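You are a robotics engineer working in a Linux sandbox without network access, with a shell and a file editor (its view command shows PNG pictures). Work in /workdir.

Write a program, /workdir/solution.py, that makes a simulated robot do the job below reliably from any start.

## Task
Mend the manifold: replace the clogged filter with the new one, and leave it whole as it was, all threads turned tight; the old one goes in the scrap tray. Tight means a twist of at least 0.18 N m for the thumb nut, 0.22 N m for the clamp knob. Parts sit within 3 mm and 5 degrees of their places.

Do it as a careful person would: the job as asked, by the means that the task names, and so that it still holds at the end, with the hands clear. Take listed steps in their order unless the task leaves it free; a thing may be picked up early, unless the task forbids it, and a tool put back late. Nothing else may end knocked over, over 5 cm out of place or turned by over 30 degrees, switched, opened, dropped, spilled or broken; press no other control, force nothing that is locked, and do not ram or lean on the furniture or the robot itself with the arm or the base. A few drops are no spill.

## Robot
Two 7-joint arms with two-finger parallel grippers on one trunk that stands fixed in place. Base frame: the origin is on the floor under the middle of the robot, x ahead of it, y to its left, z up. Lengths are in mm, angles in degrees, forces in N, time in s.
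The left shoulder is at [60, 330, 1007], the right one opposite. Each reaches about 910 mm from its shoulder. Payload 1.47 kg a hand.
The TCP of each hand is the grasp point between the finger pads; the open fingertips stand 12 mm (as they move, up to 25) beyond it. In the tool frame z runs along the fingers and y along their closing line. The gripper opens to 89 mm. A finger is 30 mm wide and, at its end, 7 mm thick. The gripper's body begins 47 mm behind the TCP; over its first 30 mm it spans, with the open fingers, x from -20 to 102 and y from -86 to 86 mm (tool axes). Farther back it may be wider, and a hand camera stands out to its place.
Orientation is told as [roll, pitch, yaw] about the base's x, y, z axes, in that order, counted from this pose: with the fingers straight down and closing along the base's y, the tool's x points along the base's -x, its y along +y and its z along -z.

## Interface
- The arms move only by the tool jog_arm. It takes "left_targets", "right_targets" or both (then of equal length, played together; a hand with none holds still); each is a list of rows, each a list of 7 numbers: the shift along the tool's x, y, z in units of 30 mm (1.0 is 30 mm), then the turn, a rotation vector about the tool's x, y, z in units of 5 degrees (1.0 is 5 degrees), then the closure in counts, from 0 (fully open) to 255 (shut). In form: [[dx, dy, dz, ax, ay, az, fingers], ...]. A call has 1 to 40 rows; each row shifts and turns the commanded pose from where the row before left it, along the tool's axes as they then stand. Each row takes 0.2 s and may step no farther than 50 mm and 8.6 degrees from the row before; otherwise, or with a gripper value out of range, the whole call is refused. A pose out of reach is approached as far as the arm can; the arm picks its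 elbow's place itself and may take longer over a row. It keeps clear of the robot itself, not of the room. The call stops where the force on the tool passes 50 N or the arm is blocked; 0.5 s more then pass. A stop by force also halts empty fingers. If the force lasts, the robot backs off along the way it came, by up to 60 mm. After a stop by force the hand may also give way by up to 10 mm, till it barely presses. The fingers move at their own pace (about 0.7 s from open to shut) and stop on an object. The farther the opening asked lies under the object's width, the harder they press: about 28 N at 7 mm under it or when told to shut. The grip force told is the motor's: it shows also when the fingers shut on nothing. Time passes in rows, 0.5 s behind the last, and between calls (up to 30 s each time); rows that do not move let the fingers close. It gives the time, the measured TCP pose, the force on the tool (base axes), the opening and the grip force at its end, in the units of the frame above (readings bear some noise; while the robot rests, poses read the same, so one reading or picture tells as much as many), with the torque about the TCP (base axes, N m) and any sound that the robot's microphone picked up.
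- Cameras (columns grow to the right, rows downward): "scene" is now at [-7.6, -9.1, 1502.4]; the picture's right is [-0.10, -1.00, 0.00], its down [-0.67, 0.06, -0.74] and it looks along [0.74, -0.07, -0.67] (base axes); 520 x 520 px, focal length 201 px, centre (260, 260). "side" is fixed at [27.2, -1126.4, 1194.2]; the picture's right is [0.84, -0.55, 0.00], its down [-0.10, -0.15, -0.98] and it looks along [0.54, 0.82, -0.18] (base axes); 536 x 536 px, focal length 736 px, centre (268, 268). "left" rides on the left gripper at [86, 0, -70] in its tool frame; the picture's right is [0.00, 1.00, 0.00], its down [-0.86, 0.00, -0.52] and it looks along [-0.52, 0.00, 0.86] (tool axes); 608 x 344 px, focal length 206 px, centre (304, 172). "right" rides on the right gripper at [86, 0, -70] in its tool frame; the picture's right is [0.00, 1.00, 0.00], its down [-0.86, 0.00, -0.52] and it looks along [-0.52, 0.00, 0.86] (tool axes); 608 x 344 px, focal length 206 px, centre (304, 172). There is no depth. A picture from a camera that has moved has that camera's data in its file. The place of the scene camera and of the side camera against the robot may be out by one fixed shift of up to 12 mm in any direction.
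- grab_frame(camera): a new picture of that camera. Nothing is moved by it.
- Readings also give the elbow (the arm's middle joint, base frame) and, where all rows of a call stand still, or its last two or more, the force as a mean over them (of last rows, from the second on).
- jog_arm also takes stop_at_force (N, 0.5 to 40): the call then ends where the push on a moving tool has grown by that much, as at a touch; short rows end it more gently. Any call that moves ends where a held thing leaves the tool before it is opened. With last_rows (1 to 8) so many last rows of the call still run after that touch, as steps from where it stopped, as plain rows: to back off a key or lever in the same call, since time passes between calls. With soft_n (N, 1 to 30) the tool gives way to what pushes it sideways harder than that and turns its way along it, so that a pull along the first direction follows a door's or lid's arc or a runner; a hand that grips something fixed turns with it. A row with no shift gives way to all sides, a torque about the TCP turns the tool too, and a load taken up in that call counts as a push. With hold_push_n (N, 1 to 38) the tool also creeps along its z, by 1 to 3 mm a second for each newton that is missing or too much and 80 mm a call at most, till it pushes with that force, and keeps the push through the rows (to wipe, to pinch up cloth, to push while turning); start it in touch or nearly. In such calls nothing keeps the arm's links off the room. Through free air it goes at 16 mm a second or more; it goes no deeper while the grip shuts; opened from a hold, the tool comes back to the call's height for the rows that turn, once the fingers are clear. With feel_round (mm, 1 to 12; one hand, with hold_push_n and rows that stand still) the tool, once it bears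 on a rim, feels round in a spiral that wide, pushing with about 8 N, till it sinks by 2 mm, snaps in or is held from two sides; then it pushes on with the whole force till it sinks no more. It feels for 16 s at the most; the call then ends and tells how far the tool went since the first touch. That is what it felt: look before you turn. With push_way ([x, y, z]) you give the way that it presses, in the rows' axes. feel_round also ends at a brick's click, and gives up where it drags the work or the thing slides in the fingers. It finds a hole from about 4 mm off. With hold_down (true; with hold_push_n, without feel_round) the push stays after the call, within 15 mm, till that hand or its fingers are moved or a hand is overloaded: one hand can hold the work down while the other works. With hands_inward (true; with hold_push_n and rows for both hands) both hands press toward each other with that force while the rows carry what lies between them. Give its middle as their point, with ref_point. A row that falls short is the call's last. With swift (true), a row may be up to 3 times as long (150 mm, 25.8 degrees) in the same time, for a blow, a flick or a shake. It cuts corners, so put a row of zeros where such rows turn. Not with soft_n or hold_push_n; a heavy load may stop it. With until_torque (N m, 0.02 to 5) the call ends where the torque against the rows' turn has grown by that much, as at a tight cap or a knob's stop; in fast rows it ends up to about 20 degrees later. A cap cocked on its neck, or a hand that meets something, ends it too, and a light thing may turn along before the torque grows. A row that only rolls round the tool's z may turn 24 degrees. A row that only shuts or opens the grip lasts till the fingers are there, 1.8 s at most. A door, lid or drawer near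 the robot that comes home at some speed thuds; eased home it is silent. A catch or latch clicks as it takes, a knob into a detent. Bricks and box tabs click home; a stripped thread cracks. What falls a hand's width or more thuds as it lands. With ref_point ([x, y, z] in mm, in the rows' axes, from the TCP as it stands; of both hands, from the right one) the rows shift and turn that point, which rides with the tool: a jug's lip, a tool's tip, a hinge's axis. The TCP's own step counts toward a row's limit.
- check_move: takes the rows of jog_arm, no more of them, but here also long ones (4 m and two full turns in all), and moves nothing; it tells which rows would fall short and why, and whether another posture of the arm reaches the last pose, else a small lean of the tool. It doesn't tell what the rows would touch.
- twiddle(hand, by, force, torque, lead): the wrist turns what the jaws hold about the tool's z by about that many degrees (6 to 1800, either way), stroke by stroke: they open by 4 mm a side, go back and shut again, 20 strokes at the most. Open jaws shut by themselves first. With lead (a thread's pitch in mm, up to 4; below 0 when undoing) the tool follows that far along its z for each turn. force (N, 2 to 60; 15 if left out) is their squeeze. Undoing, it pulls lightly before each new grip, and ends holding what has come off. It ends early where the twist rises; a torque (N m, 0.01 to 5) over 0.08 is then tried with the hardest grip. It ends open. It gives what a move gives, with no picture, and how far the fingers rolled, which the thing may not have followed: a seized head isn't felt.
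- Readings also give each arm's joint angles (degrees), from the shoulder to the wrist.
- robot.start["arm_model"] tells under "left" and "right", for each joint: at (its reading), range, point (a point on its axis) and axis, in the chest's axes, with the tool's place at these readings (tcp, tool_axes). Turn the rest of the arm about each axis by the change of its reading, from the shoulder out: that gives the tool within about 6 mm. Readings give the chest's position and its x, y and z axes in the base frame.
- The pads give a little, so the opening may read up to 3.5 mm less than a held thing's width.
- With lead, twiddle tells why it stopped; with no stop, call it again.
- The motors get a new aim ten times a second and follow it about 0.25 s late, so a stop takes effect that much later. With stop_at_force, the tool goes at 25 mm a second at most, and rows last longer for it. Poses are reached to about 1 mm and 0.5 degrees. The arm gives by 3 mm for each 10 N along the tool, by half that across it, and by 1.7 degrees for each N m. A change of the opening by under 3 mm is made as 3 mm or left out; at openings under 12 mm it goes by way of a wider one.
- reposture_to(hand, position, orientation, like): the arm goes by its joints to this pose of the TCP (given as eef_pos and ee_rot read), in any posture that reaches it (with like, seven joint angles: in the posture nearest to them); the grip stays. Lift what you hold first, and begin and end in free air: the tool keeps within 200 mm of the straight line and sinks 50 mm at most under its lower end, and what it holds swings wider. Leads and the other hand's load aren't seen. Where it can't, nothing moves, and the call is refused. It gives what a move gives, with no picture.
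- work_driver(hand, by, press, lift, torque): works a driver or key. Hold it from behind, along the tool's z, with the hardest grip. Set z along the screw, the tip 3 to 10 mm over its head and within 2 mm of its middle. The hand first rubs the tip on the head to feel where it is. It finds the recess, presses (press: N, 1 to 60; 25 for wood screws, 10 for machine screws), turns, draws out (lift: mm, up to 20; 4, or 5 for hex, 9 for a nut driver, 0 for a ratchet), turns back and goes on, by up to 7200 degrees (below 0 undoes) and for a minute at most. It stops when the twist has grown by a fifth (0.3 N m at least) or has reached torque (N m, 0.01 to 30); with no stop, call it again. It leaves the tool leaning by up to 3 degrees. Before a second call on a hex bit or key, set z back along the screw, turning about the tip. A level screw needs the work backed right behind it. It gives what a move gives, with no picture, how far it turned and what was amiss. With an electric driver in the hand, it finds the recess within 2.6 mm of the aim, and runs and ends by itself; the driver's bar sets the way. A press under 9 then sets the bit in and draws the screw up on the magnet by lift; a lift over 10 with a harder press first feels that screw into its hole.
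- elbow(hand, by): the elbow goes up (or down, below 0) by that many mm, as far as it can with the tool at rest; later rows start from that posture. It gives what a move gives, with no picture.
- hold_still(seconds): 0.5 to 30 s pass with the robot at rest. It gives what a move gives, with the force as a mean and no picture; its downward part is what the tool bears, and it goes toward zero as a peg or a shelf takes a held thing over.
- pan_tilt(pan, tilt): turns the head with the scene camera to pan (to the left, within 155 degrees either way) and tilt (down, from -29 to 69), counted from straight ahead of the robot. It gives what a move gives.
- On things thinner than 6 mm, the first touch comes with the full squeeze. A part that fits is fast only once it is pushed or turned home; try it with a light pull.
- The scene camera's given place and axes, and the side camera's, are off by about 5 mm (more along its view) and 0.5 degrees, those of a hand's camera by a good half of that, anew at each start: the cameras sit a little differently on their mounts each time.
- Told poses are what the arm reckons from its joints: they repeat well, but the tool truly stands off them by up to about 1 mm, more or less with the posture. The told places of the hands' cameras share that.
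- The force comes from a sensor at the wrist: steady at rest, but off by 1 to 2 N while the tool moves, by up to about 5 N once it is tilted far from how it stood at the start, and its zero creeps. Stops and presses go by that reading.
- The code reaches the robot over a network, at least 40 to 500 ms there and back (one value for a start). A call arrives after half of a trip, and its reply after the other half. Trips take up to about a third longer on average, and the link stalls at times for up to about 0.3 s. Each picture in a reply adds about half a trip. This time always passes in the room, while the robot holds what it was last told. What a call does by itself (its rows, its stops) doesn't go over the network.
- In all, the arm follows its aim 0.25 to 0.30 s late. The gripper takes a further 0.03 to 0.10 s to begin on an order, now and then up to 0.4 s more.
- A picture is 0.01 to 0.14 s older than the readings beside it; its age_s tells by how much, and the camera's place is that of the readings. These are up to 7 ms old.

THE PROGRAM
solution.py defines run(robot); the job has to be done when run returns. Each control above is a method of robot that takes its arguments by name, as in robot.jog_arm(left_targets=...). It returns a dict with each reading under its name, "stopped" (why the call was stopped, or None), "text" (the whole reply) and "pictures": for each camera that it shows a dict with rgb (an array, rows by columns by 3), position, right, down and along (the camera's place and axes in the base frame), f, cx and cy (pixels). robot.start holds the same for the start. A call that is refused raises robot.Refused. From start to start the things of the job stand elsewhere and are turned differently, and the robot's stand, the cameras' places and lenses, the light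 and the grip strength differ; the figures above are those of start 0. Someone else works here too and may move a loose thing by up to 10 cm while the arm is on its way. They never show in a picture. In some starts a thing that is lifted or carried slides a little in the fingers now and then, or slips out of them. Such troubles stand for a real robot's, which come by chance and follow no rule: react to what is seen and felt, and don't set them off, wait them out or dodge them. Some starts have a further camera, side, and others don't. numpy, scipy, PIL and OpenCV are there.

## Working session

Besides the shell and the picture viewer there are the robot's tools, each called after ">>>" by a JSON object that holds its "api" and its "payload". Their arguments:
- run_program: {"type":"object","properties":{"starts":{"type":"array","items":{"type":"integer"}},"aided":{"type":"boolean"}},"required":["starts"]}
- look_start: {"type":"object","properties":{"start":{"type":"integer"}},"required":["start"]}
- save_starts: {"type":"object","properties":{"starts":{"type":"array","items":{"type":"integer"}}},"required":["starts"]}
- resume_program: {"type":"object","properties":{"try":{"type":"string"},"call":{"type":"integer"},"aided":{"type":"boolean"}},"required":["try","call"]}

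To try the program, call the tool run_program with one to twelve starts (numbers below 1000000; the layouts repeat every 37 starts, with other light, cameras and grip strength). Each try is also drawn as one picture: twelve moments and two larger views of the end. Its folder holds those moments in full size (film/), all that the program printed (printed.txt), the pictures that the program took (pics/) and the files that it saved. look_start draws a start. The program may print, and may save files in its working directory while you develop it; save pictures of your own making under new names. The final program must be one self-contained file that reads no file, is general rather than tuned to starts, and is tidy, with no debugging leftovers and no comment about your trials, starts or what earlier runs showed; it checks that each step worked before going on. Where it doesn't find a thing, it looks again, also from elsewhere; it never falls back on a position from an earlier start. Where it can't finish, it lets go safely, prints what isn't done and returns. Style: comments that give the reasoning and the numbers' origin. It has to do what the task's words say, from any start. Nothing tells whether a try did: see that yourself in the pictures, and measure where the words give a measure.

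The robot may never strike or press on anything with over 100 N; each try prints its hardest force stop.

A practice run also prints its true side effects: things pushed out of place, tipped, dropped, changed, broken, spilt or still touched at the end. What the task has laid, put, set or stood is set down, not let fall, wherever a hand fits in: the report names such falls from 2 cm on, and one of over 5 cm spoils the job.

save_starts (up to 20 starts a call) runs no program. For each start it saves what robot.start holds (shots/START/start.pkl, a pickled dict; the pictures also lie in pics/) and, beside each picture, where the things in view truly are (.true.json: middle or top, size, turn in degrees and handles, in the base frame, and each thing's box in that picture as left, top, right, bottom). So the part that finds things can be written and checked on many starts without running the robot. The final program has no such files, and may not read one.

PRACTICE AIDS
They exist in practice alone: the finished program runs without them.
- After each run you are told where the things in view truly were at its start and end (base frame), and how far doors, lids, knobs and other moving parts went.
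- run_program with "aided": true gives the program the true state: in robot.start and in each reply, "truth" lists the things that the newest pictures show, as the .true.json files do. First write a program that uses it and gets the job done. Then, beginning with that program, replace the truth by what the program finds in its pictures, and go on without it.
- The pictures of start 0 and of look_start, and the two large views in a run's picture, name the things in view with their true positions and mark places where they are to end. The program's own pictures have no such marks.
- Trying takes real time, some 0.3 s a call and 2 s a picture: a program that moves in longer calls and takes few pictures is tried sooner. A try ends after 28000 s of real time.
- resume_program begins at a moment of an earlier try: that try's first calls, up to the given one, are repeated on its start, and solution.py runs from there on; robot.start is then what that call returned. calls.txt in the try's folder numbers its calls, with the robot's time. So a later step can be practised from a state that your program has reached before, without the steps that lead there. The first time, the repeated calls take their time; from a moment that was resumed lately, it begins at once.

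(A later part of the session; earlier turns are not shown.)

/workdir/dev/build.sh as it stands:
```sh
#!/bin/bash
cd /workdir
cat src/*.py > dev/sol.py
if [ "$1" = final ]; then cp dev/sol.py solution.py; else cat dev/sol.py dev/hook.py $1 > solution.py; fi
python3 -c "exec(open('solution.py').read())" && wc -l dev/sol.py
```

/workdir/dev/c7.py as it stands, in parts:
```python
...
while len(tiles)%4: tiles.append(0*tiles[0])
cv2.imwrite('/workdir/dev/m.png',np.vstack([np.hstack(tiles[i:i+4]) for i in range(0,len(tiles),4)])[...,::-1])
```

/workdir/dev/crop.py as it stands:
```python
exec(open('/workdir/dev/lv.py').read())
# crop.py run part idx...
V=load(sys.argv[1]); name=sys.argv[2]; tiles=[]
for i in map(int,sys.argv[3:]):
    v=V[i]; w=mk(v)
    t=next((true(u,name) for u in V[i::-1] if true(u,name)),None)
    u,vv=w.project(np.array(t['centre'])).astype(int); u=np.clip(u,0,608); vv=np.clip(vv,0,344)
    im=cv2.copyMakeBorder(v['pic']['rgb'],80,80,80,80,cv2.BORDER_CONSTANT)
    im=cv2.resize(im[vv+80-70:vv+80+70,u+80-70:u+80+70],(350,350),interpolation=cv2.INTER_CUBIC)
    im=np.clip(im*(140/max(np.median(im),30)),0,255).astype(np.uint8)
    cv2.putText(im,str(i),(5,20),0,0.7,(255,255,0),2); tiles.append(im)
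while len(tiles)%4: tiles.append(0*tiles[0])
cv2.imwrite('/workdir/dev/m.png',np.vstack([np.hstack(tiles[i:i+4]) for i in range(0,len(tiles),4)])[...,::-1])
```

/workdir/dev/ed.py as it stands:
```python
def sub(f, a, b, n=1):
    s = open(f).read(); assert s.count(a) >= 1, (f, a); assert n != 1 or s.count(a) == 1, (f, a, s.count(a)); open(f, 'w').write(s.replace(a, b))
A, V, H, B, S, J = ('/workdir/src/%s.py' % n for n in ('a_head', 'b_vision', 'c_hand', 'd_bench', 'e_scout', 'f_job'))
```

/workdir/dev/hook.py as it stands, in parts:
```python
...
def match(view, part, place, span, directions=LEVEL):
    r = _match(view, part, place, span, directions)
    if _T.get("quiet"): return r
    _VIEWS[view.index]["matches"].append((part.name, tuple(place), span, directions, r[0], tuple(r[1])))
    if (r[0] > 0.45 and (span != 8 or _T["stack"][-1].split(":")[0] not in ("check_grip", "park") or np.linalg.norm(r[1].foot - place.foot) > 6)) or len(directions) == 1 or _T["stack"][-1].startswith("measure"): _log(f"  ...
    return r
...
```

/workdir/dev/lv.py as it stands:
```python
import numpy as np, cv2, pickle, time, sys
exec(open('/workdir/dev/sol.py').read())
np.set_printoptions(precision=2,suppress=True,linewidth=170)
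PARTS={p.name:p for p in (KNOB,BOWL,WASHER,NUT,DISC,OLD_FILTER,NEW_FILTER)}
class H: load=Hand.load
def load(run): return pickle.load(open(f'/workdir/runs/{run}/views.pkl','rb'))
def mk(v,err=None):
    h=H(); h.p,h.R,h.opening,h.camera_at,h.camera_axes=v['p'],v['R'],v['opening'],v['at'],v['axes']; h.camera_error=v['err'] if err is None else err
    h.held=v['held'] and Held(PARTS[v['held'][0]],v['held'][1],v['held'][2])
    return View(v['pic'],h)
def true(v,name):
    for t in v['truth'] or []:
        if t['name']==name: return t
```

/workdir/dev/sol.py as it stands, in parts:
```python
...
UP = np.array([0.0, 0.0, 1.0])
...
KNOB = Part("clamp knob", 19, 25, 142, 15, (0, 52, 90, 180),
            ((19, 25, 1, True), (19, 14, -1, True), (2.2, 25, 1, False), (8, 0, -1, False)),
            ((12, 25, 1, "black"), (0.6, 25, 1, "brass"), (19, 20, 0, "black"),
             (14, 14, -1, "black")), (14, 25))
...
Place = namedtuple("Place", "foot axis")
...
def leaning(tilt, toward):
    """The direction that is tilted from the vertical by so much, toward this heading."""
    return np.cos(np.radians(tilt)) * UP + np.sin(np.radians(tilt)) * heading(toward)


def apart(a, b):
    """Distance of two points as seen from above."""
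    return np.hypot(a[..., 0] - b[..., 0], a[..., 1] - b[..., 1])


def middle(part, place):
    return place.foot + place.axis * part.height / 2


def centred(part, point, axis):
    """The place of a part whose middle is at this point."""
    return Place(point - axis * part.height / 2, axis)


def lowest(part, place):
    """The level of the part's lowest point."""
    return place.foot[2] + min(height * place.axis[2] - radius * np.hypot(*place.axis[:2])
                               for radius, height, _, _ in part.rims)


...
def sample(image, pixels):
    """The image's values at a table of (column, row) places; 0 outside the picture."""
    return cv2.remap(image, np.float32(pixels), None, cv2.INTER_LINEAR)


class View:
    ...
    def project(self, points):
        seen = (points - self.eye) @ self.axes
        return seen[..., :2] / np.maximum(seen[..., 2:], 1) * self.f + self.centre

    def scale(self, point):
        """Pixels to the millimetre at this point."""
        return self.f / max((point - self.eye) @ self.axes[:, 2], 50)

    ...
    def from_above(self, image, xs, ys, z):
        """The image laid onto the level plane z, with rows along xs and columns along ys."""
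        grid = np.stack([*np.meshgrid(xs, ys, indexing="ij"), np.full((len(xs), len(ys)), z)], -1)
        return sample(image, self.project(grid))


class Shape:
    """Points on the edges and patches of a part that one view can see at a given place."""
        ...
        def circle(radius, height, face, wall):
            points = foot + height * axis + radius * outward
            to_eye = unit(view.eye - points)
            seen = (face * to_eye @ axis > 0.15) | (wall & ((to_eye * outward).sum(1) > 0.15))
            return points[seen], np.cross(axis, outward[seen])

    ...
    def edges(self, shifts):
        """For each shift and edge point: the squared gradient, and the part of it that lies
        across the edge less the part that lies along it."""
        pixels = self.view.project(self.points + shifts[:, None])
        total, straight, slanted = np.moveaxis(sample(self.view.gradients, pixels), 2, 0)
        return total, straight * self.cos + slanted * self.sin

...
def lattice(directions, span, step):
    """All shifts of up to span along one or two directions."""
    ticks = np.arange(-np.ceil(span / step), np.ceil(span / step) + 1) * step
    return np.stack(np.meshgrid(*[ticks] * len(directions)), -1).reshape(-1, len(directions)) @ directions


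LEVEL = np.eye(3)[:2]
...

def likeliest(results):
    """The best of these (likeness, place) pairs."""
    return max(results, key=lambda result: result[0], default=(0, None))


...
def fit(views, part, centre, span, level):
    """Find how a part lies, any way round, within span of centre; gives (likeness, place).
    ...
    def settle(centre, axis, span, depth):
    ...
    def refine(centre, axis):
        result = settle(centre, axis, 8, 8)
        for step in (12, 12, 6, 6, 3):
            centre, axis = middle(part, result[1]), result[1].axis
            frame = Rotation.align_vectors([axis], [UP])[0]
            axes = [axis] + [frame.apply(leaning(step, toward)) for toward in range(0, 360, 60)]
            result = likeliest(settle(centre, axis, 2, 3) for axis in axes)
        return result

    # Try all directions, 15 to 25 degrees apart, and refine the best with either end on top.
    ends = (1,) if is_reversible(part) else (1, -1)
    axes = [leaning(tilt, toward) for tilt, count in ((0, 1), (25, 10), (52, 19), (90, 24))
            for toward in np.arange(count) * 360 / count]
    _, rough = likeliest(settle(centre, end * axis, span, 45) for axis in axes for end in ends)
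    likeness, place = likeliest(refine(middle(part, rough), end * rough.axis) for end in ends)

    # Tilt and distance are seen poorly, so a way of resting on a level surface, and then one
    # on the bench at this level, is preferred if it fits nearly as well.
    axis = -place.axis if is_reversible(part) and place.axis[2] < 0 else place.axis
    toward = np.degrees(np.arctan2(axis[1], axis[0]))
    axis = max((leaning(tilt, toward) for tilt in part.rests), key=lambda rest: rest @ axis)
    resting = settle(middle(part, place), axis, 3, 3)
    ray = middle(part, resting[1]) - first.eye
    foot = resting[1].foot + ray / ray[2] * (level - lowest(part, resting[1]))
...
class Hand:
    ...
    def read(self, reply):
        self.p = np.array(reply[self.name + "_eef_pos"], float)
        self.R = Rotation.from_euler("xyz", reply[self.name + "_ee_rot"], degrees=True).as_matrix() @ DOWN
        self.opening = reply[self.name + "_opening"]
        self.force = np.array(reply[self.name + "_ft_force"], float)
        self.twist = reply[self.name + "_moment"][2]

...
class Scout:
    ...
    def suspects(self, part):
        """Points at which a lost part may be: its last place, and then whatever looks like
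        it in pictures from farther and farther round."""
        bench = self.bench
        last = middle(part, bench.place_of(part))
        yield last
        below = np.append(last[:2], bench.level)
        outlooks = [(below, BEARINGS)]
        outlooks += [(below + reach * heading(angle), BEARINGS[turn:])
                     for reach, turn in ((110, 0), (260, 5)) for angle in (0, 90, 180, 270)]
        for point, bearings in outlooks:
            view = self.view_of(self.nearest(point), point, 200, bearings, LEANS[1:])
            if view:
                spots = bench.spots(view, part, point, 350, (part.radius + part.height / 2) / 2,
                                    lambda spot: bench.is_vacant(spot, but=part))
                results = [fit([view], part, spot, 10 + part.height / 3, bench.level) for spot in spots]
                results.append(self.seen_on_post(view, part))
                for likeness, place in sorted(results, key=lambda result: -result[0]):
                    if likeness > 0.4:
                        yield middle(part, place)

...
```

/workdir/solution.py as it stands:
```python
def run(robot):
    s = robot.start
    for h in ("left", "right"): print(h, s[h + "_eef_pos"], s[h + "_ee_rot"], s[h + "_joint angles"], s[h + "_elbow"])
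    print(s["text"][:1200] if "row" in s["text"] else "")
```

```bash
cd /workdir; cat > dev/t_exam.py <<'E'
exec(open('/workdir/dev/lv.py').read())
import re,glob
# every examine of the given runs: likeness against distance from the true place
rows=[]
for run in sys.argv[1:]:
    L=open(f'/workdir/runs/{run}/trace.txt').read().split('\n')
    post=np.array([float(x) for x in re.findall(r'-?\d+\.\d+',next(l for l in L if '< survey' in l).split('post')[1])[:3]])
    ev=[]
    for i,l in enumerate(L):
        m=re.search(r'#(\d+) +> examine\(([a-z ]+),',l)
        if m: name=m[2]
        m=re.search(r'#(\d+) +< examine = \(([\d.]+),\(\[(.*?)\],\[(.*?)\]',l)
        if m:
            foot=np.array(m[3].split(),float); ax=np.array(m[4].split(),float); p=PARTS[name]
            # truth: last before, or the next after if that comes before the next grip
            t=None
            for k in range(i,-1,-1):
                q=re.search(r'TRUTH '+name+r' (\[.*\])',L[k])
                if q: t=np.array(eval(q[1])); break
            mid=foot+ax*p.height/2
            rows.append((run,int(m[1]),name,float(m[2]),np.linalg.norm(mid-t) if t is not None else -1,apart(mid,post),lowest(p,Place(foot,ax))-post[2],ax[2]))
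ok=[r for r in rows if 0<=r[4]<8]; bad=[r for r in rows if not 0<=r[4]<8]
print('true',len(ok),np.percentile([r[3] for r in ok],[0,5,10,25,50,75]))
for r in sorted(ok,key=lambda r:r[3])[:12]: print('  T %s #%d %s %.2f err %.0f post %.0f low %.0f az %.2f'%r)
print('false',len(bad))
seen=set()
for r in sorted(bad,key=lambda r:-r[3]):
    k=(r[0],r[2],round(r[5]/10),round(r[6]/10))
    if r[3]>0.5 and k not in seen: seen.add(k); print('  F %s #%d %s %.2f err %.0f post %.0f low %.0f az %.2f'%r)
E
python3 dev/t_exam.py $(ls runs | grep -E "^(058|053|052|051|050|049|048)_" | while read r; do [ -f runs/$r/trace.txt ] && grep -q "< survey" runs/$r/trace.txt && echo $r; done)
```

```text
true 32 [0.67 0.7  0.71 0.76 0.8  0.87]
  T 058_start50 #780 clamp knob 0.67 err 1 post 208 low 0 az 0.00
  T 058_start53 #205 fiber washer 0.69 err 1 post 111 low 0 az 1.00
  T 058_start53 #318 thumb nut 0.71 err 1 post 122 low 0 az 1.00
  T 058_start56 #237 end disc 0.71 err 0 post 126 low 0 az 1.00
  T 053_start46 #210 thumb nut 0.72 err 1 post 0 low 120 az 1.00
  T 058_start50 #805 clamp knob 0.72 err 2 post 205 low 0 az 1.00
  T 058_start56 #669 thumb nut 0.75 err 1 post 0 low 114 az 1.00
  T 058_start56 #1656 thumb nut 0.75 err 1 post 0 low 113 az 1.00
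  T 053_start48 #320 end disc 0.76 err 1 post 166 low 0 az 1.00
  T 058_start56 #2114 thumb nut 0.76 err 2 post 0 low 112 az 1.00
  T 058_start56 #1382 thumb nut 0.77 err 2 post 0 low 113 az 1.00
  T 058_start56 #2382 thumb nut 0.77 err 1 post 0 low 113 az 1.00
false 162
  F 058_start57 #150 clamp knob 0.85 err 1124 post 19 low -13 az -0.38
  F 058_start50 #748 clamp knob 0.79 err 219 post 38 low -3 az 0.33
  F 058_start59 #135 clamp knob 0.79 err 1138 post 20 low -14 az -0.26
  F 058_start53 #524 end disc 0.78 err 210 post 19 low 21 az 0.18
  F 058_start57 #185 clamp knob 0.78 err 1123 post 32 low -26 az 0.24
  F 058_start57 #226 clamp knob 0.78 err 1134 post 37 low -14 az 0.23
  F 058_start49 #451 clamp knob 0.77 err 2539 post 20 low -19 az -0.26
  F 058_start42 #289 end disc 0.76 err 245 post 25 low 0 az 0.00
  F 058_start53 #539 end disc 0.76 err 224 post 37 low 18 az 0.00
  F 058_start57 #380 clamp knob 0.76 err 1097 post 27 low -7 az -0.20
  F 058_start49 #152 clamp knob 0.75 err 2567 post 29 low 4 az -0.21
  F 058_start59 #313 clamp knob 0.75 err 1167 post 44 low 0 az 0.00
  F 058_start57 #395 clamp knob 0.74 err 1088 post 45 low 0 az 0.00
  F 058_start42 #306 end disc 0.73 err 236 post 37 low 21 az -0.31
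  F 058_start57 #409 clamp knob 0.73 err 1078 post 39 low -35 az 0.35
  F 058_start51 #127 clamp knob 0.72 err 984 post 14 low 10 az 0.34
  F 058_start53 #505 end disc 0.72 err 220 post 37 low 0 az 0.00
  F 058_start52 #169 clamp knob 0.71 err 161 post 362 low -26 az -0.15
  F 058_start42 #354 end disc 0.70 err 238 post 38 low -0 az 0.00
  F 058_start59 #389 clamp knob 0.70 err 1135 post 46 low -0 az 0.00
  F 058_start42 #340 end disc 0.69 err 237 post 31 low -33 az 0.00
  F 058_start50 #678 clamp knob 0.69 err 14 post 125 low 1 az -0.60
  F 058_start59 #250 clamp knob 0.69 err 1142 post 27 low -18 az -0.26
  F 058_start59 #264 clamp knob 0.69 err 1165 post 30 low -0 az 0.00
  F 058_start42 #373 end disc 0.68 err 237 post 27 low -0 az 0.00
  F 058_start55 #158 filter bowl 0.68 err 838 post 1 low -32 az 1.00
  F 058_start49 #209 clamp knob 0.67 err 2715 post 184 low 26 az -0.13
  F 058_start57 #112 clamp knob 0.66 err 1096 post 133 low 56 az 0.00
  F 058_start59 #170 clamp knob 0.66 err 1116 post 44 low -25 az 0.18
  F 058_start59 #298 clamp knob 0.66 err 1156 post 30 low -9 az 0.00
  F 058_start42 #437 end disc 0.65 err 204 post 297 low -48 az -0.17
  F 058_start42 #404 end disc 0.64 err 255 post 130 low -0 az 0.00
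  F 058_start49 #340 clamp knob 0.64 err 2576 post 41 low -16 az 0.35
  F 058_start49 #512 clamp knob 0.64 err 2661 post 151 low -30 az -0.40
  F 058_start53 #434 end disc 0.64 err 207 post 28 low -0 az 0.00
  F 058_start49 #375 clamp knob 0.63 err 2575 post 44 low -29 az 0.23
  F 058_start53 #364 end disc 0.63 err 193 post 24 low -0 az 0.00
  F 058_start49 #474 clamp knob 0.62 err 2570 post 48 low -0 az 0.00
  F 058_start57 #365 clamp knob 0.62 err 1256 post 141 low 50 az 0.15
  F 058_start49 #465 clamp knob 0.59 err 2517 post 44 low -0 az 0.00
  F 058_start57 #254 clamp knob 0.58 err 1111 post 6 low -1 az 0.36
  F 058_start49 #225 clamp knob 0.57 err 2735 post 207 low 5 az 0.14
  F 058_start53 #111 clamp knob 0.57 err 88 post 108 low 62 az 0.00
  F 058_start54 #295 filter bowl 0.57 err 1144 post 278 low -10 az 0.88
  F 058_start50 #706 clamp knob 0.56 err 46 post 171 low 28 az 0.00
  F 058_start52 #149 clamp knob 0.56 err 19 post 223 low -13 az -0.08
  F 058_start49 #180 clamp knob 0.55 err 2479 post 160 low 58 az 0.00
  F 058_start57 #357 clamp knob 0.55 err 1257 post 186 low 0 az 0.00
  F 058_start59 #337 clamp knob 0.55 err 1231 post 158 low 20 az 0.06
  F 058_start57 #268 clamp knob 0.54 err 1100 post 26 low 0 az 0.00
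  F 058_start52 #135 clamp knob 0.53 err 200 post 8 low -22 az -0.88
  F 058_start42 #390 end disc 0.52 err 270 post 19 low 34 az 0.00
  F 058_start50 #713 clamp knob 0.52 err 126 post 199 low 61 az 0.14
  F 058_start59 #152 clamp knob 0.52 err 1119 post 26 low -67 az 0.00
  F 058_start50 #720 clamp knob 0.51 err 204 post 145 low 46 az 0.00
  F 058_start53 #118 clamp knob 0.51 err 161 post 159 low 38 az 0.07
```

```bash
cd /workdir; python3 - <<'E'
exec(open('/workdir/dev/lv.py').read())
V=load('058_start42')
idx=[i for i,v in enumerate(V) if v['stack'] and v['stack'][-1].startswith(('locate','examine'))]
print([(i,V[i]['call'],V[i]['stack'][-1][:7]) for i in idx][:40])
post=V[idx[0]]['post']
tiles=[]
for i in idx[:12]:
    w=mk(V[i]); xs=np.arange(-110,110,0.6)+post[0]; ys=np.arange(-110,110,0.6)+post[1]
    im=np.clip(w.from_above(w.rgb,xs,ys,post[2]+42)*130,0,255).astype(np.uint8).copy()
    for r in (40,60): cv2.circle(im,(183,183),int(r/0.6),(255,255,0),1)
    cv2.putText(im,str(i),(5,20),0,0.7,(255,255,0),2); tiles.append(im)
cv2.imwrite('/workdir/dev/m.png',np.vstack([np.hstack(tiles[i:i+4]) for i in range(0,12,4)])[...,::-1])
E
```

```text
[(17, 129, 'examine'), (18, 133, 'examine'), (35, 268, 'examine'), (36, 272, 'examine'), (37, 274, 'locate:'), (38, 277, 'examine'), (39, 281, 'examine'), (40, 285, 'examine'), (41, 289, 'examine'), (42, 302, 'examine'), (43, 306, 'examine'), (44, 319, 'examine'), (45, 323, 'examine'), (46, 336, 'examine'), (47, 340, 'examine'), (48, 350, 'examine'), (49, 354, 'examine'), (50, 369, 'examine'), (51, 373, 'examine'), (52, 386, 'examine'), (53, 390, 'examine'), (54, 393, 'locate:'), (55, 398, 'examine'), (56, 404, 'examine'), (57, 420, 'examine'), (58, 425, 'examine'), (59, 429, 'locate:'), (60, 433, 'examine'), (61, 437, 'examine')]
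```

View /workdir/dev/m.png

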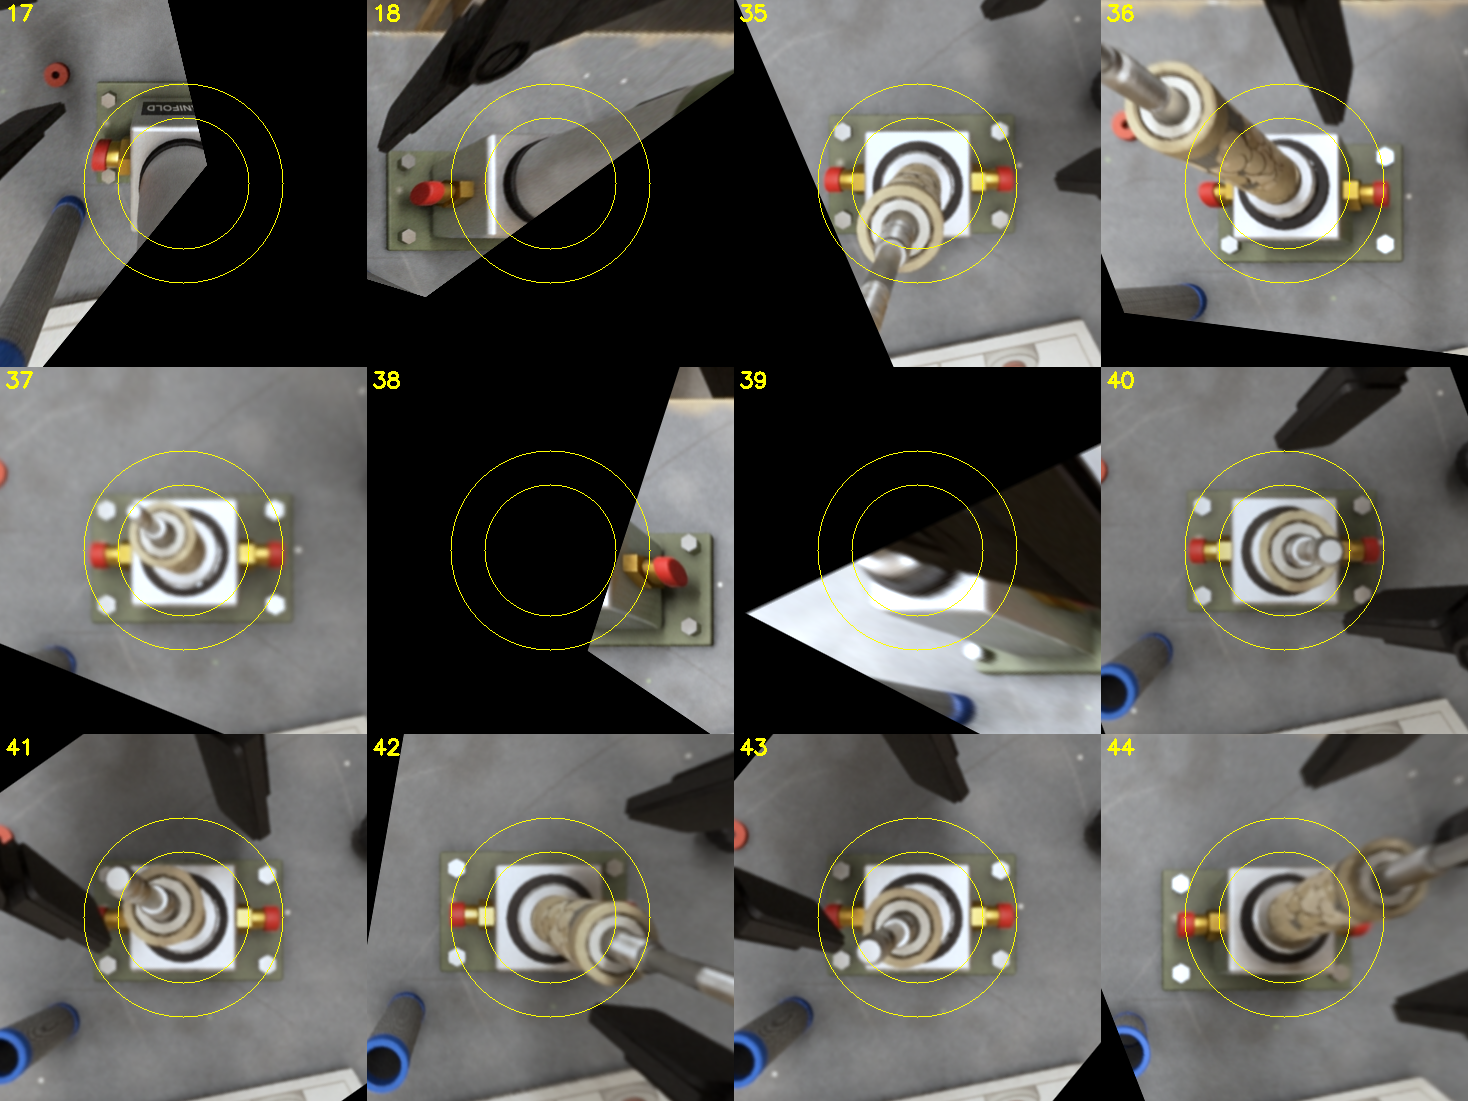

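```bash
cd /workdir; awk '{n=substr($2,2)+0; if (n>=260 && n<=290) print}' runs/058_start42/trace.txt | grep -E "fit|examine|TRUTH|view[0-9]+ [lr]" | awk '{$1=$1};1' | cut -c1-170; echo; awk '{n=substr($2,2)+0; if (n>=120 && n<=150) print}' runs/058_start52/trace.txt | grep -E "fit|examine|TRUTH|view[0-9]+ [lr]" | awk '{$1=$1};1' | cut -c1-170; python3 dev/crop.py 058_start42 "end disc" 37 38 39; cp dev/m.png dev/c.png
```

```text
485.7 #265 > examine(end disc,[632.46 97.87 743.44])
489.2 #268 TRUTH end disc [719.0, 285.0, 743.0] tilt 180
489.2 #268 view35 left
494.5 #272 view36 left
494.5 #272 fit (view35,view36) end disc from [632.46 97.87 743.44]: 0.25 middle [634.98 103.82 732.94] axis [0.94 -0.34 0.00]
494.5 #272 < examine = (0.25,([632.16 104.85 732.94],[0.94 -0.34 0.00]))
497.1 #274 view37 left
497.1 #274 fit (view37) end disc from [466.46 99.87 749.94]: 0.67 middle [454.99 79.19 756.44] axis [0.11 -0.99 0.00]
497.1 #274 fit (view37) end disc from [718.46 281.87 749.94]: 0.83 middle [717.60 279.23 756.44] axis [-0.32 -0.95 0.00]
497.1 #274 fit (view37) end disc from [474.46 7.87 749.94]: 0.73 middle [476.81 30.42 742.41] axis [-0.78 0.13 0.62]
497.1 #274 fit (view37) end disc from [660.46 97.87 749.94]: 0.57 middle [654.60 98.17 750.01] axis [-0.95 -0.33 0.00]
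497.1 #274 fit (view37) end disc from [620.46 97.87 749.94]: 0.54 middle [609.34 107.23 743.44] axis [0.00 0.00 1.00]
497.1 #274 fit (view37) end disc from [680.46 39.87 749.94]: 0.82 middle [675.95 42.19 756.44] axis [1.00 -0.00 0.00]
497.1 #274 > examine(end disc,[717.60 279.23 756.44])
503.1 #277 view38 left
508.4 #281 view39 left
508.4 #281 fit (view38,view39) end disc from [717.60 279.23 756.44]: 0.42 middle [717.12 284.59 756.44] axis [0.56 -0.83 0.00]
508.4 #281 < examine = (0.42,([715.45 287.08 756.44],[0.56 -0.83 0.00]))
508.4 #281 > examine(end disc,[675.95 42.19 756.44])
516.6 #285 view40 left
524.2 #289 view41 left
524.2 #289 fit (view40,view41) end disc from [675.95 42.19 756.44]: 0.76 middle [664.35 46.86 756.44] axis [-0.96 0.28 0.00]
524.2 #289 < examine = (0.76,([667.24 46.03 756.44],[-0.96 0.28 0.00]))

210.3 #121 view17 left
210.3 #121 fit (view16,view17) clamp knob from [469.79 24.31 750.99]: 0.28 middle [468.33 5.52 788.79] axis [-1.00 -0.03 0.00]
210.3 #121 < examine = (0.28,([480.82 5.95 788.79],[-1.00 -0.03 0.00]))
210.3 #121 > examine(clamp knob,[685.26 12.13 759.72])
219.1 #125 view18 left
227.1 #129 view19 left
227.1 #129 fit (view18,view19) clamp knob from [685.26 12.13 759.72]: 0.49 middle [685.21 16.34 776.57] axis [0.85 -0.53 -0.06]
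227.1 #129 < examine = (0.49,([674.63 22.95 777.35],[0.85 -0.53 -0.06]))
227.1 #129 > examine(clamp knob,[637.57 6.59 755.13])
236.2 #133 view20 left
239.3 #135 view21 left
239.3 #135 fit (view20,view21) clamp knob from [637.57 6.59 755.13]: 0.53 middle [642.32 7.15 738.44] axis [-0.36 0.32 -0.88]
239.3 #135 < examine = (0.53,([646.82 3.13 749.38],[-0.36 0.32 -0.88]))
239.3 #135 > examine(clamp knob,[450.57 3.10 759.72])
246.7 #139 view22 left
250.3 #141 view23 left
250.3 #141 fit (view22,view23) clamp knob from [450.57 3.10 759.72]: 0.37 middle [454.98 44.76 759.72] axis [0.98 0.19 0.00]
250.3 #141 < examine = (0.37,([442.72 42.33 759.72],[0.98 0.19 0.00]))
250.3 #141 > examine(clamp knob,[729.72 190.10 760.32])
257.8 #145 view24 left
263.8 #149 view25 left
263.8 #149 fit (view24,view25) clamp knob from [729.72 190.10 760.32]: 0.56 middle [735.61 201.66 748.15] axis [1.00 0.03 -0.08]
263.8 #149 < examine = (0.56,([723.15 201.27 749.19],[1.00 0.03 -0.08]))
263.8 #149 > examine(clamp knob,[806.78 344.50 751.99])
```

```bash
cd /workdir; python3 dev/crop.py 058_start52 "clamp knob" 24 25; python3 - <<'E'
import cv2,numpy as np
a=cv2.imread('/workdir/dev/c.png'); b=cv2.imread('/workdir/dev/m.png')
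cv2.imwrite('/workdir/dev/m.png',np.vstack([a,b]))
E
awk '{n=substr($2,2)+0; if (n>=100 && n<=120) print}' runs/058_start52/trace.txt | grep -E "fit|examine|TRUTH|view[0-9]+ [lr]" | awk '{$1=$1};1' | cut -c1-170
```

```text
181.5 #106 > examine(clamp knob,[615.52 56.67 753.22])
188.7 #109 TRUTH clamp knob [734.0, 184.0, 755.0] tilt 53
188.7 #109 view13 left
194.1 #113 view14 left
194.1 #113 fit (view13,view14) clamp knob from [615.52 56.67 753.22]: 0.46 middle [641.44 46.38 753.22] axis [0.00 0.00 1.00]
194.1 #113 < examine = (0.46,([641.44 46.38 740.72],[0.00 0.00 1.00]))
198.8 #116 view15 left
198.8 #116 fit (view15) clamp knob from [465.52 66.67 756.47]: 0.87 middle [469.79 24.31 750.99] axis [0.79 -0.06 -0.61]
198.8 #116 fit (view15) clamp knob from [471.52 -19.33 756.47]: 0.80 middle [450.57 3.10 759.72] axis [-0.03 1.00 0.00]
198.8 #116 fit (view15) clamp knob from [733.52 180.67 756.47]: 0.79 middle [729.72 190.10 760.32] axis [0.60 -0.71 -0.38]
198.8 #116 fit (view15) clamp knob from [685.52 -3.33 756.47]: 0.81 middle [685.26 12.13 759.72] axis [-1.00 0.00 0.00]
198.8 #116 fit (view15) clamp knob from [813.52 344.67 756.47]: 0.62 middle [806.78 344.50 751.99] axis [0.64 -0.65 -0.41]
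198.8 #116 fit (view15) clamp knob from [619.52 46.67 756.47]: 0.80 middle [637.57 6.59 755.13] axis [-0.20 0.95 -0.24]
198.8 #116 > examine(clamp knob,[469.79 24.31 750.99])
206.8 #119 view16 left
```

View /workdir/dev/m.png

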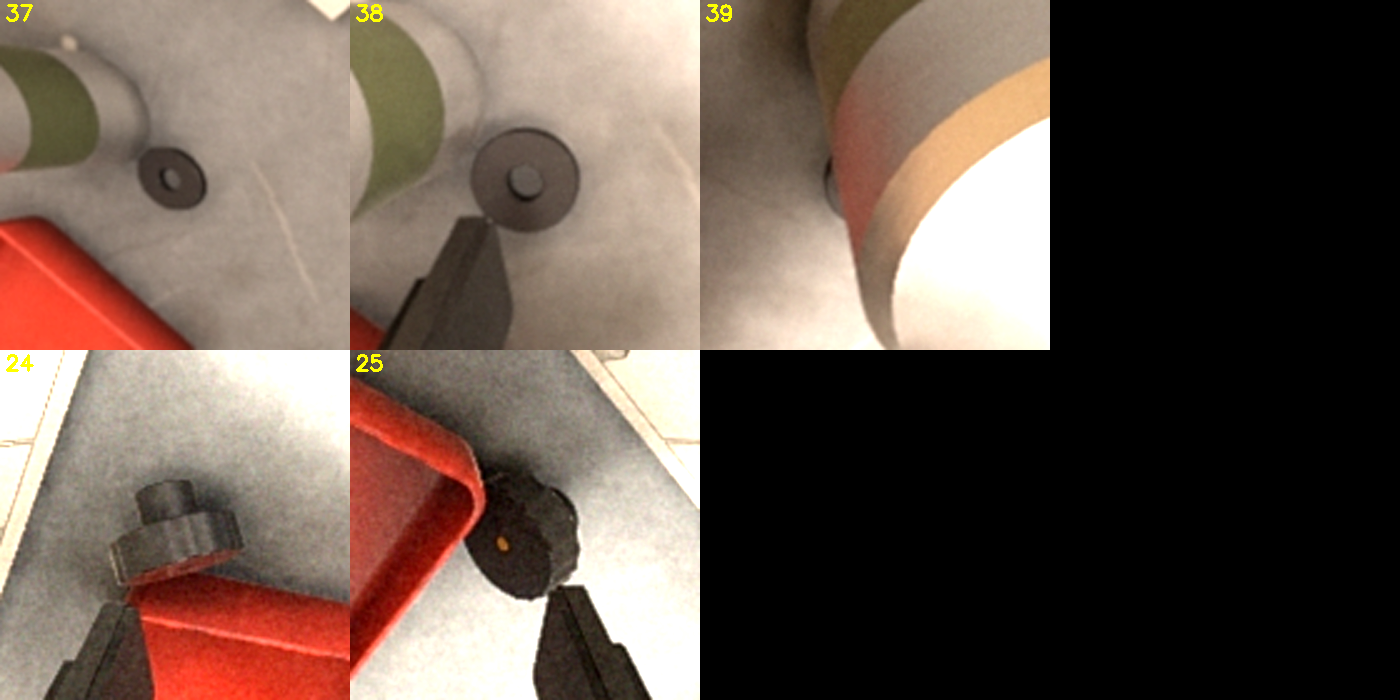

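```bash
cd /workdir; python3 - <<'E'
exec(open('/workdir/dev/lv.py').read())
V=load('058_start52'); vs=[mk(V[24]),mk(V[25])]; c=np.array([734,184,755.])
for v in vs:
    res=[]
    for t in range(0,360,10):
        ax=leaning(53,t); r=match(v,KNOB,centred(KNOB,c,ax),5); res.append((r[0],t,middle(KNOB,r[1])))
    res.sort(key=lambda r:-r[0]); print(res[:3])
    t=res[0][1]; pl=centred(KNOB,res[0][2],leaning(53,t)); sh=Shape(v,KNOB,pl)
    tot,ac=sh.edges(np.zeros((1,3))); print('outline',(ac/(tot+0.03**2)).mean(), [(col,len(p),sample(v.colours[col],v.project(p[None])).mean().round(2)) for p,col in sh.patches if len(p)])
for order in (vs,vs[::-1]):
    r=fit(order,KNOB,np.array([729.72,190.10,760.32]),21,740.7); print(r[0],middle(KNOB,r[1]),r[1].axis)
im=np.vstack([np.hstack([np.clip(v.rgb*130,0,255),np.dstack([v.colours['black']*255]*3)]) for v in vs]).astype(np.uint8)
cv2.imwrite('/workdir/dev/m.png',im[...,::-1])
E
```

```text
[(np.float64(0.7077273180305018), 140, array([735.  , 184.23, 755.  ])), (np.float64(0.5267639372807043), 150, array([734.77, 185.88, 755.  ])), (np.float64(0.5107912705543262), 130, array([730.25, 179.37, 755.  ]))]
outline 0.5389910738142442 [('black', 7, np.float32(0.93))]
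[(np.float64(0.7188451006984576), 140, array([734.71, 182.97, 755.  ])), (np.float64(0.7038536249731115), 150, array([735.34, 184.2 , 755.  ])), (np.float64(0.6915275298426279), 130, array([733.21, 181.83, 755.  ]))]
outline 0.6091265385406567 [('black', 16, np.float32(0.67)), ('brass', 16, np.float32(0.99)), ('black', 7, np.float32(0.95))]
0.562553405421102 [733.55 199.41 748.44] [ 0.99  0.12 -0.09]
0.5660944671360943 [721.73 174.89 747.8 ] [0.25 0.75 0.62]
```

View /workdir/dev/m.png

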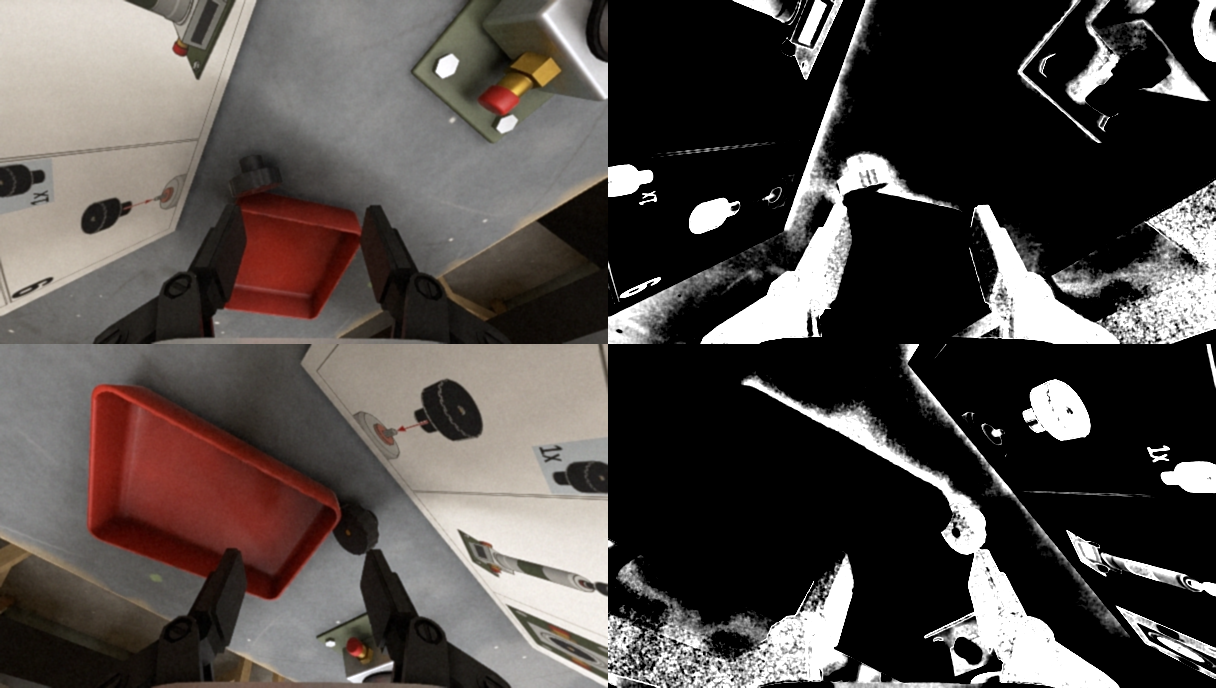

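```bash
cd /workdir; cat > /tmp/e.py <<'E'
exec(open('/workdir/dev/ed.py').read())
sub(V,'''    # Try all directions, 15 to 25 degrees apart, and refine the best with either end on top.
''','''    # Try all directions, 15 to 25 degrees apart. A true match can fade within 10 degrees, so
    # refine the best four, and with either end on top.
''')
sub(V,'''    _, rough = likeliest(settle(centre, end * axis, span, 45) for axis in axes for end in ends)
    likeness, place = likeliest(refine(middle(part, rough), end * rough.axis) for end in ends)
''','''    roughly = ranked(settle(centre, end * axis, span, 45) for axis in axes for end in ends)
    likeness, place = likeliest(refine(middle(part, rough), end * rough.axis)
                                for _, rough in roughly[:4] for end in ends)
''')
sub(V,'''def likeliest(results):
    """The best of these (likeness, place) pairs."""
    return max(results, key=lambda result: result[0], default=(0, None))
''','''def ranked(results):
    """These (likeness, place) pairs with the best first."""
    return sorted(results, key=lambda result: -result[0])


def likeliest(results):
    return (ranked(results) or [(0, None)])[0]
''')
sub(S,"in sorted(results, key=lambda result: -result[0]):","in ranked(results):")
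E
cp dev/sol.py /tmp/sol_old.py; python3 /tmp/e.py; dev/build.sh
cat > dev/t_fit.py <<'E'
exec(open('/workdir/dev/lv.py').read())
import re
old={}; exec(open('/tmp/sol_old.py').read(),old)
for run in sys.argv[1:]:
    L=open(f'/workdir/runs/{run}/trace.txt').read().split('\n'); V=None; T={}; n=0
    for l in L:
        q=re.search(r'TRUTH ([a-z ]+) (\[.*\]) tilt (\w+)',l)
        if q: T[q[1]]=(np.array(eval(q[2])),q[3])
        m=re.search(r'fit \(view(\d+),view(\d+)\) ([a-z ]+) from \[(.*?)\]',l)
        if m and m[3] in T:
            c=np.array(m[4].split(),float); t,tilt=T[m[3]]; p=PARTS[m[3]]
            if np.linalg.norm(c-t)>40 or n>5: continue
            V=V or load(run)
            if not V[int(m[1])]['stack'][-1].startswith('examine') or apart(t,V[int(m[1])]['post'])<5: continue
            vs=[mk(V[int(m[k])]) for k in (1,2)]; n+=1; out=''
            for f in (old['fit'],fit):
                t0=time.time(); r=f(vs,p,c,15+p.height/4,V[int(m[1])]['post'][2])
                out+=' | %.2f err %4.1f tilt %3.0f (%.1fs)'%(r[0],np.linalg.norm(middle(p,r[1])-t),np.degrees(np.arccos(np.clip(r[1].axis[2],-1,1))),time.time()-t0)
            print(run,m[1],p.name[:10],'tilt',tilt,out,flush=True)
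E
python3 dev/t_fit.py $(ls runs | grep -E "^(058|053|052|051|050)_" | while read r; do [ -f runs/$r/trace.txt ] && grep -q "> examine" runs/$r/trace.txt && echo $r; done) 2>&1 | tail -50
```

```text
1520 dev/sol.py
053_start39 18 fiber wash tilt 0  | 0.92 err  1.1 tilt   0 (0.9s) | 0.92 err  1.1 tilt   0 (1.6s)
053_start48 48 end disc tilt 0  | 0.76 err  0.8 tilt   0 (0.9s) | 0.76 err  0.9 tilt   0 (1.4s)
058_start42 17 fiber wash tilt 0  | 0.91 err  0.5 tilt   0 (1.0s) | 0.91 err  0.5 tilt   0 (1.7s)
058_start42 38 end disc tilt 180  | 0.51 err 21.8 tilt  58 (1.0s) | 0.51 err 21.8 tilt  58 (1.7s)
058_start50 28 thumb nut tilt 0  | 0.93 err  1.6 tilt   0 (1.2s) | 0.93 err  1.6 tilt   0 (1.8s)
058_start50 38 end disc tilt 180  | 0.80 err  1.2 tilt   0 (1.0s) | 0.80 err  1.1 tilt   0 (1.6s)
058_start50 66 new filter tilt 90  | 0.83 err  1.6 tilt  90 (2.1s) | 0.85 err  1.6 tilt  90 (2.8s)
058_start50 112 clamp knob tilt 52  | 0.69 err 14.2 tilt 127 (2.5s) | 0.69 err 14.2 tilt 127 (3.8s)
058_start50 118 clamp knob tilt 90  | 0.56 err 45.8 tilt  90 (2.4s) | 0.52 err 16.3 tilt  90 (3.8s)
058_start50 137 clamp knob tilt 90  | 0.67 err  1.0 tilt  90 (2.7s) | 0.67 err  1.0 tilt  90 (3.9s)
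058_start52 24 clamp knob tilt 53  | 0.56 err 16.7 tilt  95 (2.4s) | 0.56 err 16.7 tilt  95 (3.4s)
058_start53 20 clamp knob tilt 180  | 0.81 err  1.2 tilt 180 (2.4s) | 0.81 err  1.2 tilt 180 (3.7s)
058_start53 26 clamp knob tilt 90  | 0.78 err  0.7 tilt  90 (2.4s) | 0.78 err  0.7 tilt  90 (3.7s)
058_start53 34 fiber wash tilt 0  | 0.70 err  0.8 tilt   0 (1.1s) | 0.70 err  0.7 tilt   0 (1.9s)
058_start53 48 thumb nut tilt 0  | 0.71 err  1.1 tilt   0 (1.0s) | 0.71 err  1.1 tilt   0 (1.8s)
058_start54 17 fiber wash tilt 180  | 0.91 err  0.2 tilt   0 (1.1s) | 0.91 err  0.1 tilt   0 (1.7s)
058_start54 27 filter bow tilt 0  | 0.80 err  0.3 tilt   0 (4.7s) | 0.80 err  0.3 tilt   0 (6.2s)
058_start56 29 end disc tilt 0  | 0.71 err  0.4 tilt   0 (1.0s) | 0.71 err  0.5 tilt   0 (1.6s)
058_start56 49 new filter tilt 90  | 0.87 err  0.2 tilt  90 (2.0s) | 0.87 err  0.3 tilt  90 (2.7s)
058_start56 55 new filter tilt 90  | 0.84 err  0.8 tilt  90 (2.0s) | 0.86 err  0.7 tilt  90 (2.6s)
058_start56 76 end disc tilt 0  | 0.80 err  0.2 tilt   0 (1.0s) | 0.80 err  0.1 tilt   0 (1.6s)
058_start56 89 thumb nut tilt 0  | 0.85 err  0.6 tilt   0 (1.1s) | 0.85 err  0.6 tilt   0 (1.8s)
058_start56 98 thumb nut tilt 180  | 0.91 err  0.5 tilt   0 (1.1s) | 0.90 err  0.6 tilt   0 (1.8s)
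058_start58 16 clamp knob tilt 180  | 0.79 err  1.0 tilt 180 (2.4s) | 0.79 err  1.0 tilt 180 (3.9s)
058_start58 22 clamp knob tilt 52  | 0.91 err  0.9 tilt  52 (2.4s) | 0.91 err  1.0 tilt  52 (3.8s)
058_start58 24 clamp knob tilt 52  | 0.87 err  0.8 tilt  52 (2.4s) | 0.87 err  0.8 tilt  52 (3.7s)
058_start58 26 clamp knob tilt 52  | 0.89 err  0.8 tilt  52 (2.4s) | 0.89 err  0.8 tilt  52 (3.6s)
```

```bash
cd /workdir; cat > /tmp/e.py <<'E'
exec(open('/workdir/dev/ed.py').read())
sub(V,'''    # Try all directions, 15 to 25 degrees apart. A true match can fade within 10 degrees, so
    # refine the best four, and with either end on top.
''','''    def lay(axis):
        """The best place on the bench for a part that points this way, by all views at once."""
        place = centred(part, centre, axis)
        place = Place(place.foot + (level - lowest(part, place)) * UP, axis)
        shifts = lattice(LEVEL, span, 1.5 / first.scale(centre))
        likeness = np.prod([Shape(view, part, place).likeness(shifts) for view in views], 0)
        return likeness.max(), Place(place.foot + shifts[likeness.argmax()], axis)

    # Try all directions, 15 to 25 degrees apart, and more finely those in which it rests on
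    # the bench. Refine the best of each kind with either end on top.
''')
sub(V,'''    roughly = ranked(settle(centre, end * axis, span, 45) for axis in axes for end in ends)
    likeness, place = likeliest(refine(middle(part, rough), end * rough.axis)
                                for _, rough in roughly[:4] for end in ends)
''','''    guesses = (likeliest(settle(centre, end * axis, span, 45) for axis in axes for end in ends),
               likeliest(lay(leaning(tilt, toward)) for tilt in part.rests
                         for toward in range(0, 360, 8 if tilt % 180 else 360)))
    likeness, place = likeliest(refine(middle(part, guess), end * guess.axis)
                                for _, guess in guesses for end in ends)
''')
E
python3 /tmp/e.py; dev/build.sh; python3 dev/t_fit.py 058_start50 058_start52 058_start53 058_start54 058_start42 058_start58 2>&1 | tail -50
```

```text
1530 dev/sol.py
058_start50 28 thumb nut tilt 0  | 0.93 err  1.6 tilt   0 (1.3s) | 0.93 err  1.6 tilt   0 (2.4s)
058_start50 38 end disc tilt 180  | 0.80 err  1.2 tilt   0 (1.0s) | 0.80 err  1.2 tilt   0 (2.0s)
058_start50 66 new filter tilt 90  | 0.83 err  1.6 tilt  90 (2.2s) | 0.85 err  1.4 tilt  90 (3.9s)
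058_start50 112 clamp knob tilt 52  | 0.69 err 14.2 tilt 127 (2.5s) | 0.69 err 14.2 tilt 127 (4.8s)
058_start50 118 clamp knob tilt 90  | 0.56 err 45.8 tilt  90 (2.4s) | 0.72 err  1.9 tilt  90 (4.7s)
058_start50 137 clamp knob tilt 90  | 0.67 err  1.0 tilt  90 (2.7s) | 0.73 err 13.6 tilt  90 (4.9s)
058_start52 24 clamp knob tilt 53  | 0.56 err 16.7 tilt  95 (2.4s) | 0.71 err  1.3 tilt  52 (4.4s)
058_start53 20 clamp knob tilt 180  | 0.81 err  1.2 tilt 180 (2.3s) | 0.81 err  1.2 tilt 180 (4.3s)
058_start53 26 clamp knob tilt 90  | 0.78 err  0.7 tilt  90 (2.3s) | 0.78 err  0.7 tilt  90 (4.1s)
058_start53 34 fiber wash tilt 0  | 0.70 err  0.8 tilt   0 (1.0s) | 0.70 err  0.8 tilt   0 (2.0s)
058_start53 48 thumb nut tilt 0  | 0.71 err  1.1 tilt   0 (1.0s) | 0.71 err  1.1 tilt   0 (1.8s)
058_start54 17 fiber wash tilt 180  | 0.91 err  0.2 tilt   0 (0.9s) | 0.91 err  0.1 tilt   0 (1.6s)
058_start54 27 filter bow tilt 0  | 0.80 err  0.3 tilt   0 (4.7s) | 0.80 err  0.3 tilt   0 (7.8s)
058_start42 17 fiber wash tilt 0  | 0.91 err  0.5 tilt   0 (1.0s) | 0.91 err  0.5 tilt   0 (1.9s)
058_start42 38 end disc tilt 180  | 0.51 err 21.8 tilt  58 (1.1s) | 0.51 err 21.8 tilt  58 (1.9s)
058_start58 16 clamp knob tilt 180  | 0.79 err  1.0 tilt 180 (2.2s) | 0.79 err  1.0 tilt 180 (4.4s)
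058_start58 22 clamp knob tilt 52  | 0.91 err  0.9 tilt  52 (2.2s) | 0.91 err  1.0 tilt  52 (4.5s)
058_start58 24 clamp knob tilt 52  | 0.87 err  0.8 tilt  52 (2.3s) | 0.87 err  0.9 tilt  52 (4.5s)
058_start58 26 clamp knob tilt 52  | 0.89 err  0.8 tilt  52 (2.2s) | 0.89 err  0.8 tilt  52 (4.4s)
```

```bash
cd /workdir; python3 dev/crop.py 058_start50 "clamp knob" 112 113 137 138; grep -E "fit \(view(112|137)," runs/058_start50/trace.txt | cut -c1-170; python3 - <<'E'
exec(open('/workdir/dev/lv.py').read())
V=load('058_start50')
for i in (112,137):
    vs=[mk(V[i]),mk(V[i+1])]; t=next(true(u,'clamp knob') for u in V[i+1::-1] if true(u,'clamp knob')); c=np.array(t['centre']); print(t)
    r=fit(vs,KNOB,c+[3,3,0],21,V[i]['post'][2]); print('fit',r[0],middle(KNOB,r[1]),r[1].axis)
    res=[]
    for h in range(0,360,5):
        ax=leaning(t['tilt'],h); rs=[match(v,KNOB,centred(KNOB,c,ax),2) for v in vs]; res.append((np.sqrt(rs[0][0]*rs[1][0]),h,rs))
    res.sort(key=lambda r:-r[0]); print('true',res[0][:2])
    for pls in ([x[1] for x in res[0][2]],[r[1]]*2):
      for v,pl in zip(vs,pls):
        sh=Shape(v,KNOB,pl)
        tot,ac=sh.edges(np.zeros((1,3))); print('  outline %.2f'%(ac/(tot+0.03**2)).mean(), len(sh.points),[(col,len(p),float(sample(v.colours[col],v.project(p[None])).mean().round(2))) for p,col in sh.patches if len(p)])
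E
```

```text
 1135.2 #678      fit (view112,view113) clamp knob from [605.39 130.57 753.02]: 0.69 middle [583.00 160.58 763.92] axis [0.58 -0.55 -0.60]
 1334.0 #780      fit (view137,view138) clamp knob from [563.38 -152.80 753.02]: 0.67 middle [567.08 -144.93 759.52] axis [0.85 0.52 0.00]
{'name': 'clamp knob', 'centre': [591.0, 153.0, 755.0], 'size': [38.0, 38.0, 25.0], 'yaw': -71.0, 'tilt': 52, 'foot_top_z': [728.0, 781.0]}
fit 0.6953533267567664 [582.98 160.   763.76] [ 0.63 -0.57 -0.53]
true (np.float64(0.6499357825274604), 135)
  outline 0.67 81 [('black', 16, 1.0), ('brass', 16, 0.15000000596046448), ('black', 7, 0.9900000095367432)]
  outline 0.70 81 [('black', 16, 1.0), ('brass', 16, 0.0), ('black', 7, 1.0)]
  outline 0.43 81 [('black', 7, 0.9900000095367432), ('black', 16, 1.0)]
  outline 0.55 49 [('black', 7, 0.9300000071525574), ('black', 16, 1.0)]
{'name': 'clamp knob', 'centre': [567.0, -144.0, 759.0], 'size': [38.0, 38.0, 25.0], 'yaw': 125.0, 'tilt': 90, 'foot_top_z': [736.0, 782.0]}
fit 0.7264687678267628 [ 579.02 -137.49  759.52] [-0.84 -0.54  0.  ]
true (np.float64(0.7022335721432275), 35)
  outline 0.63 81 [('black', 16, 1.0), ('brass', 16, 0.0), ('black', 7, 0.9100000262260437)]
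  outline 0.68 30 [('black', 7, 1.0)]
  outline 0.54 66 [('black', 7, 0.8999999761581421), ('black', 16, 1.0)]
  outline 0.33 30 [('black', 7, 0.9900000095367432)]
```

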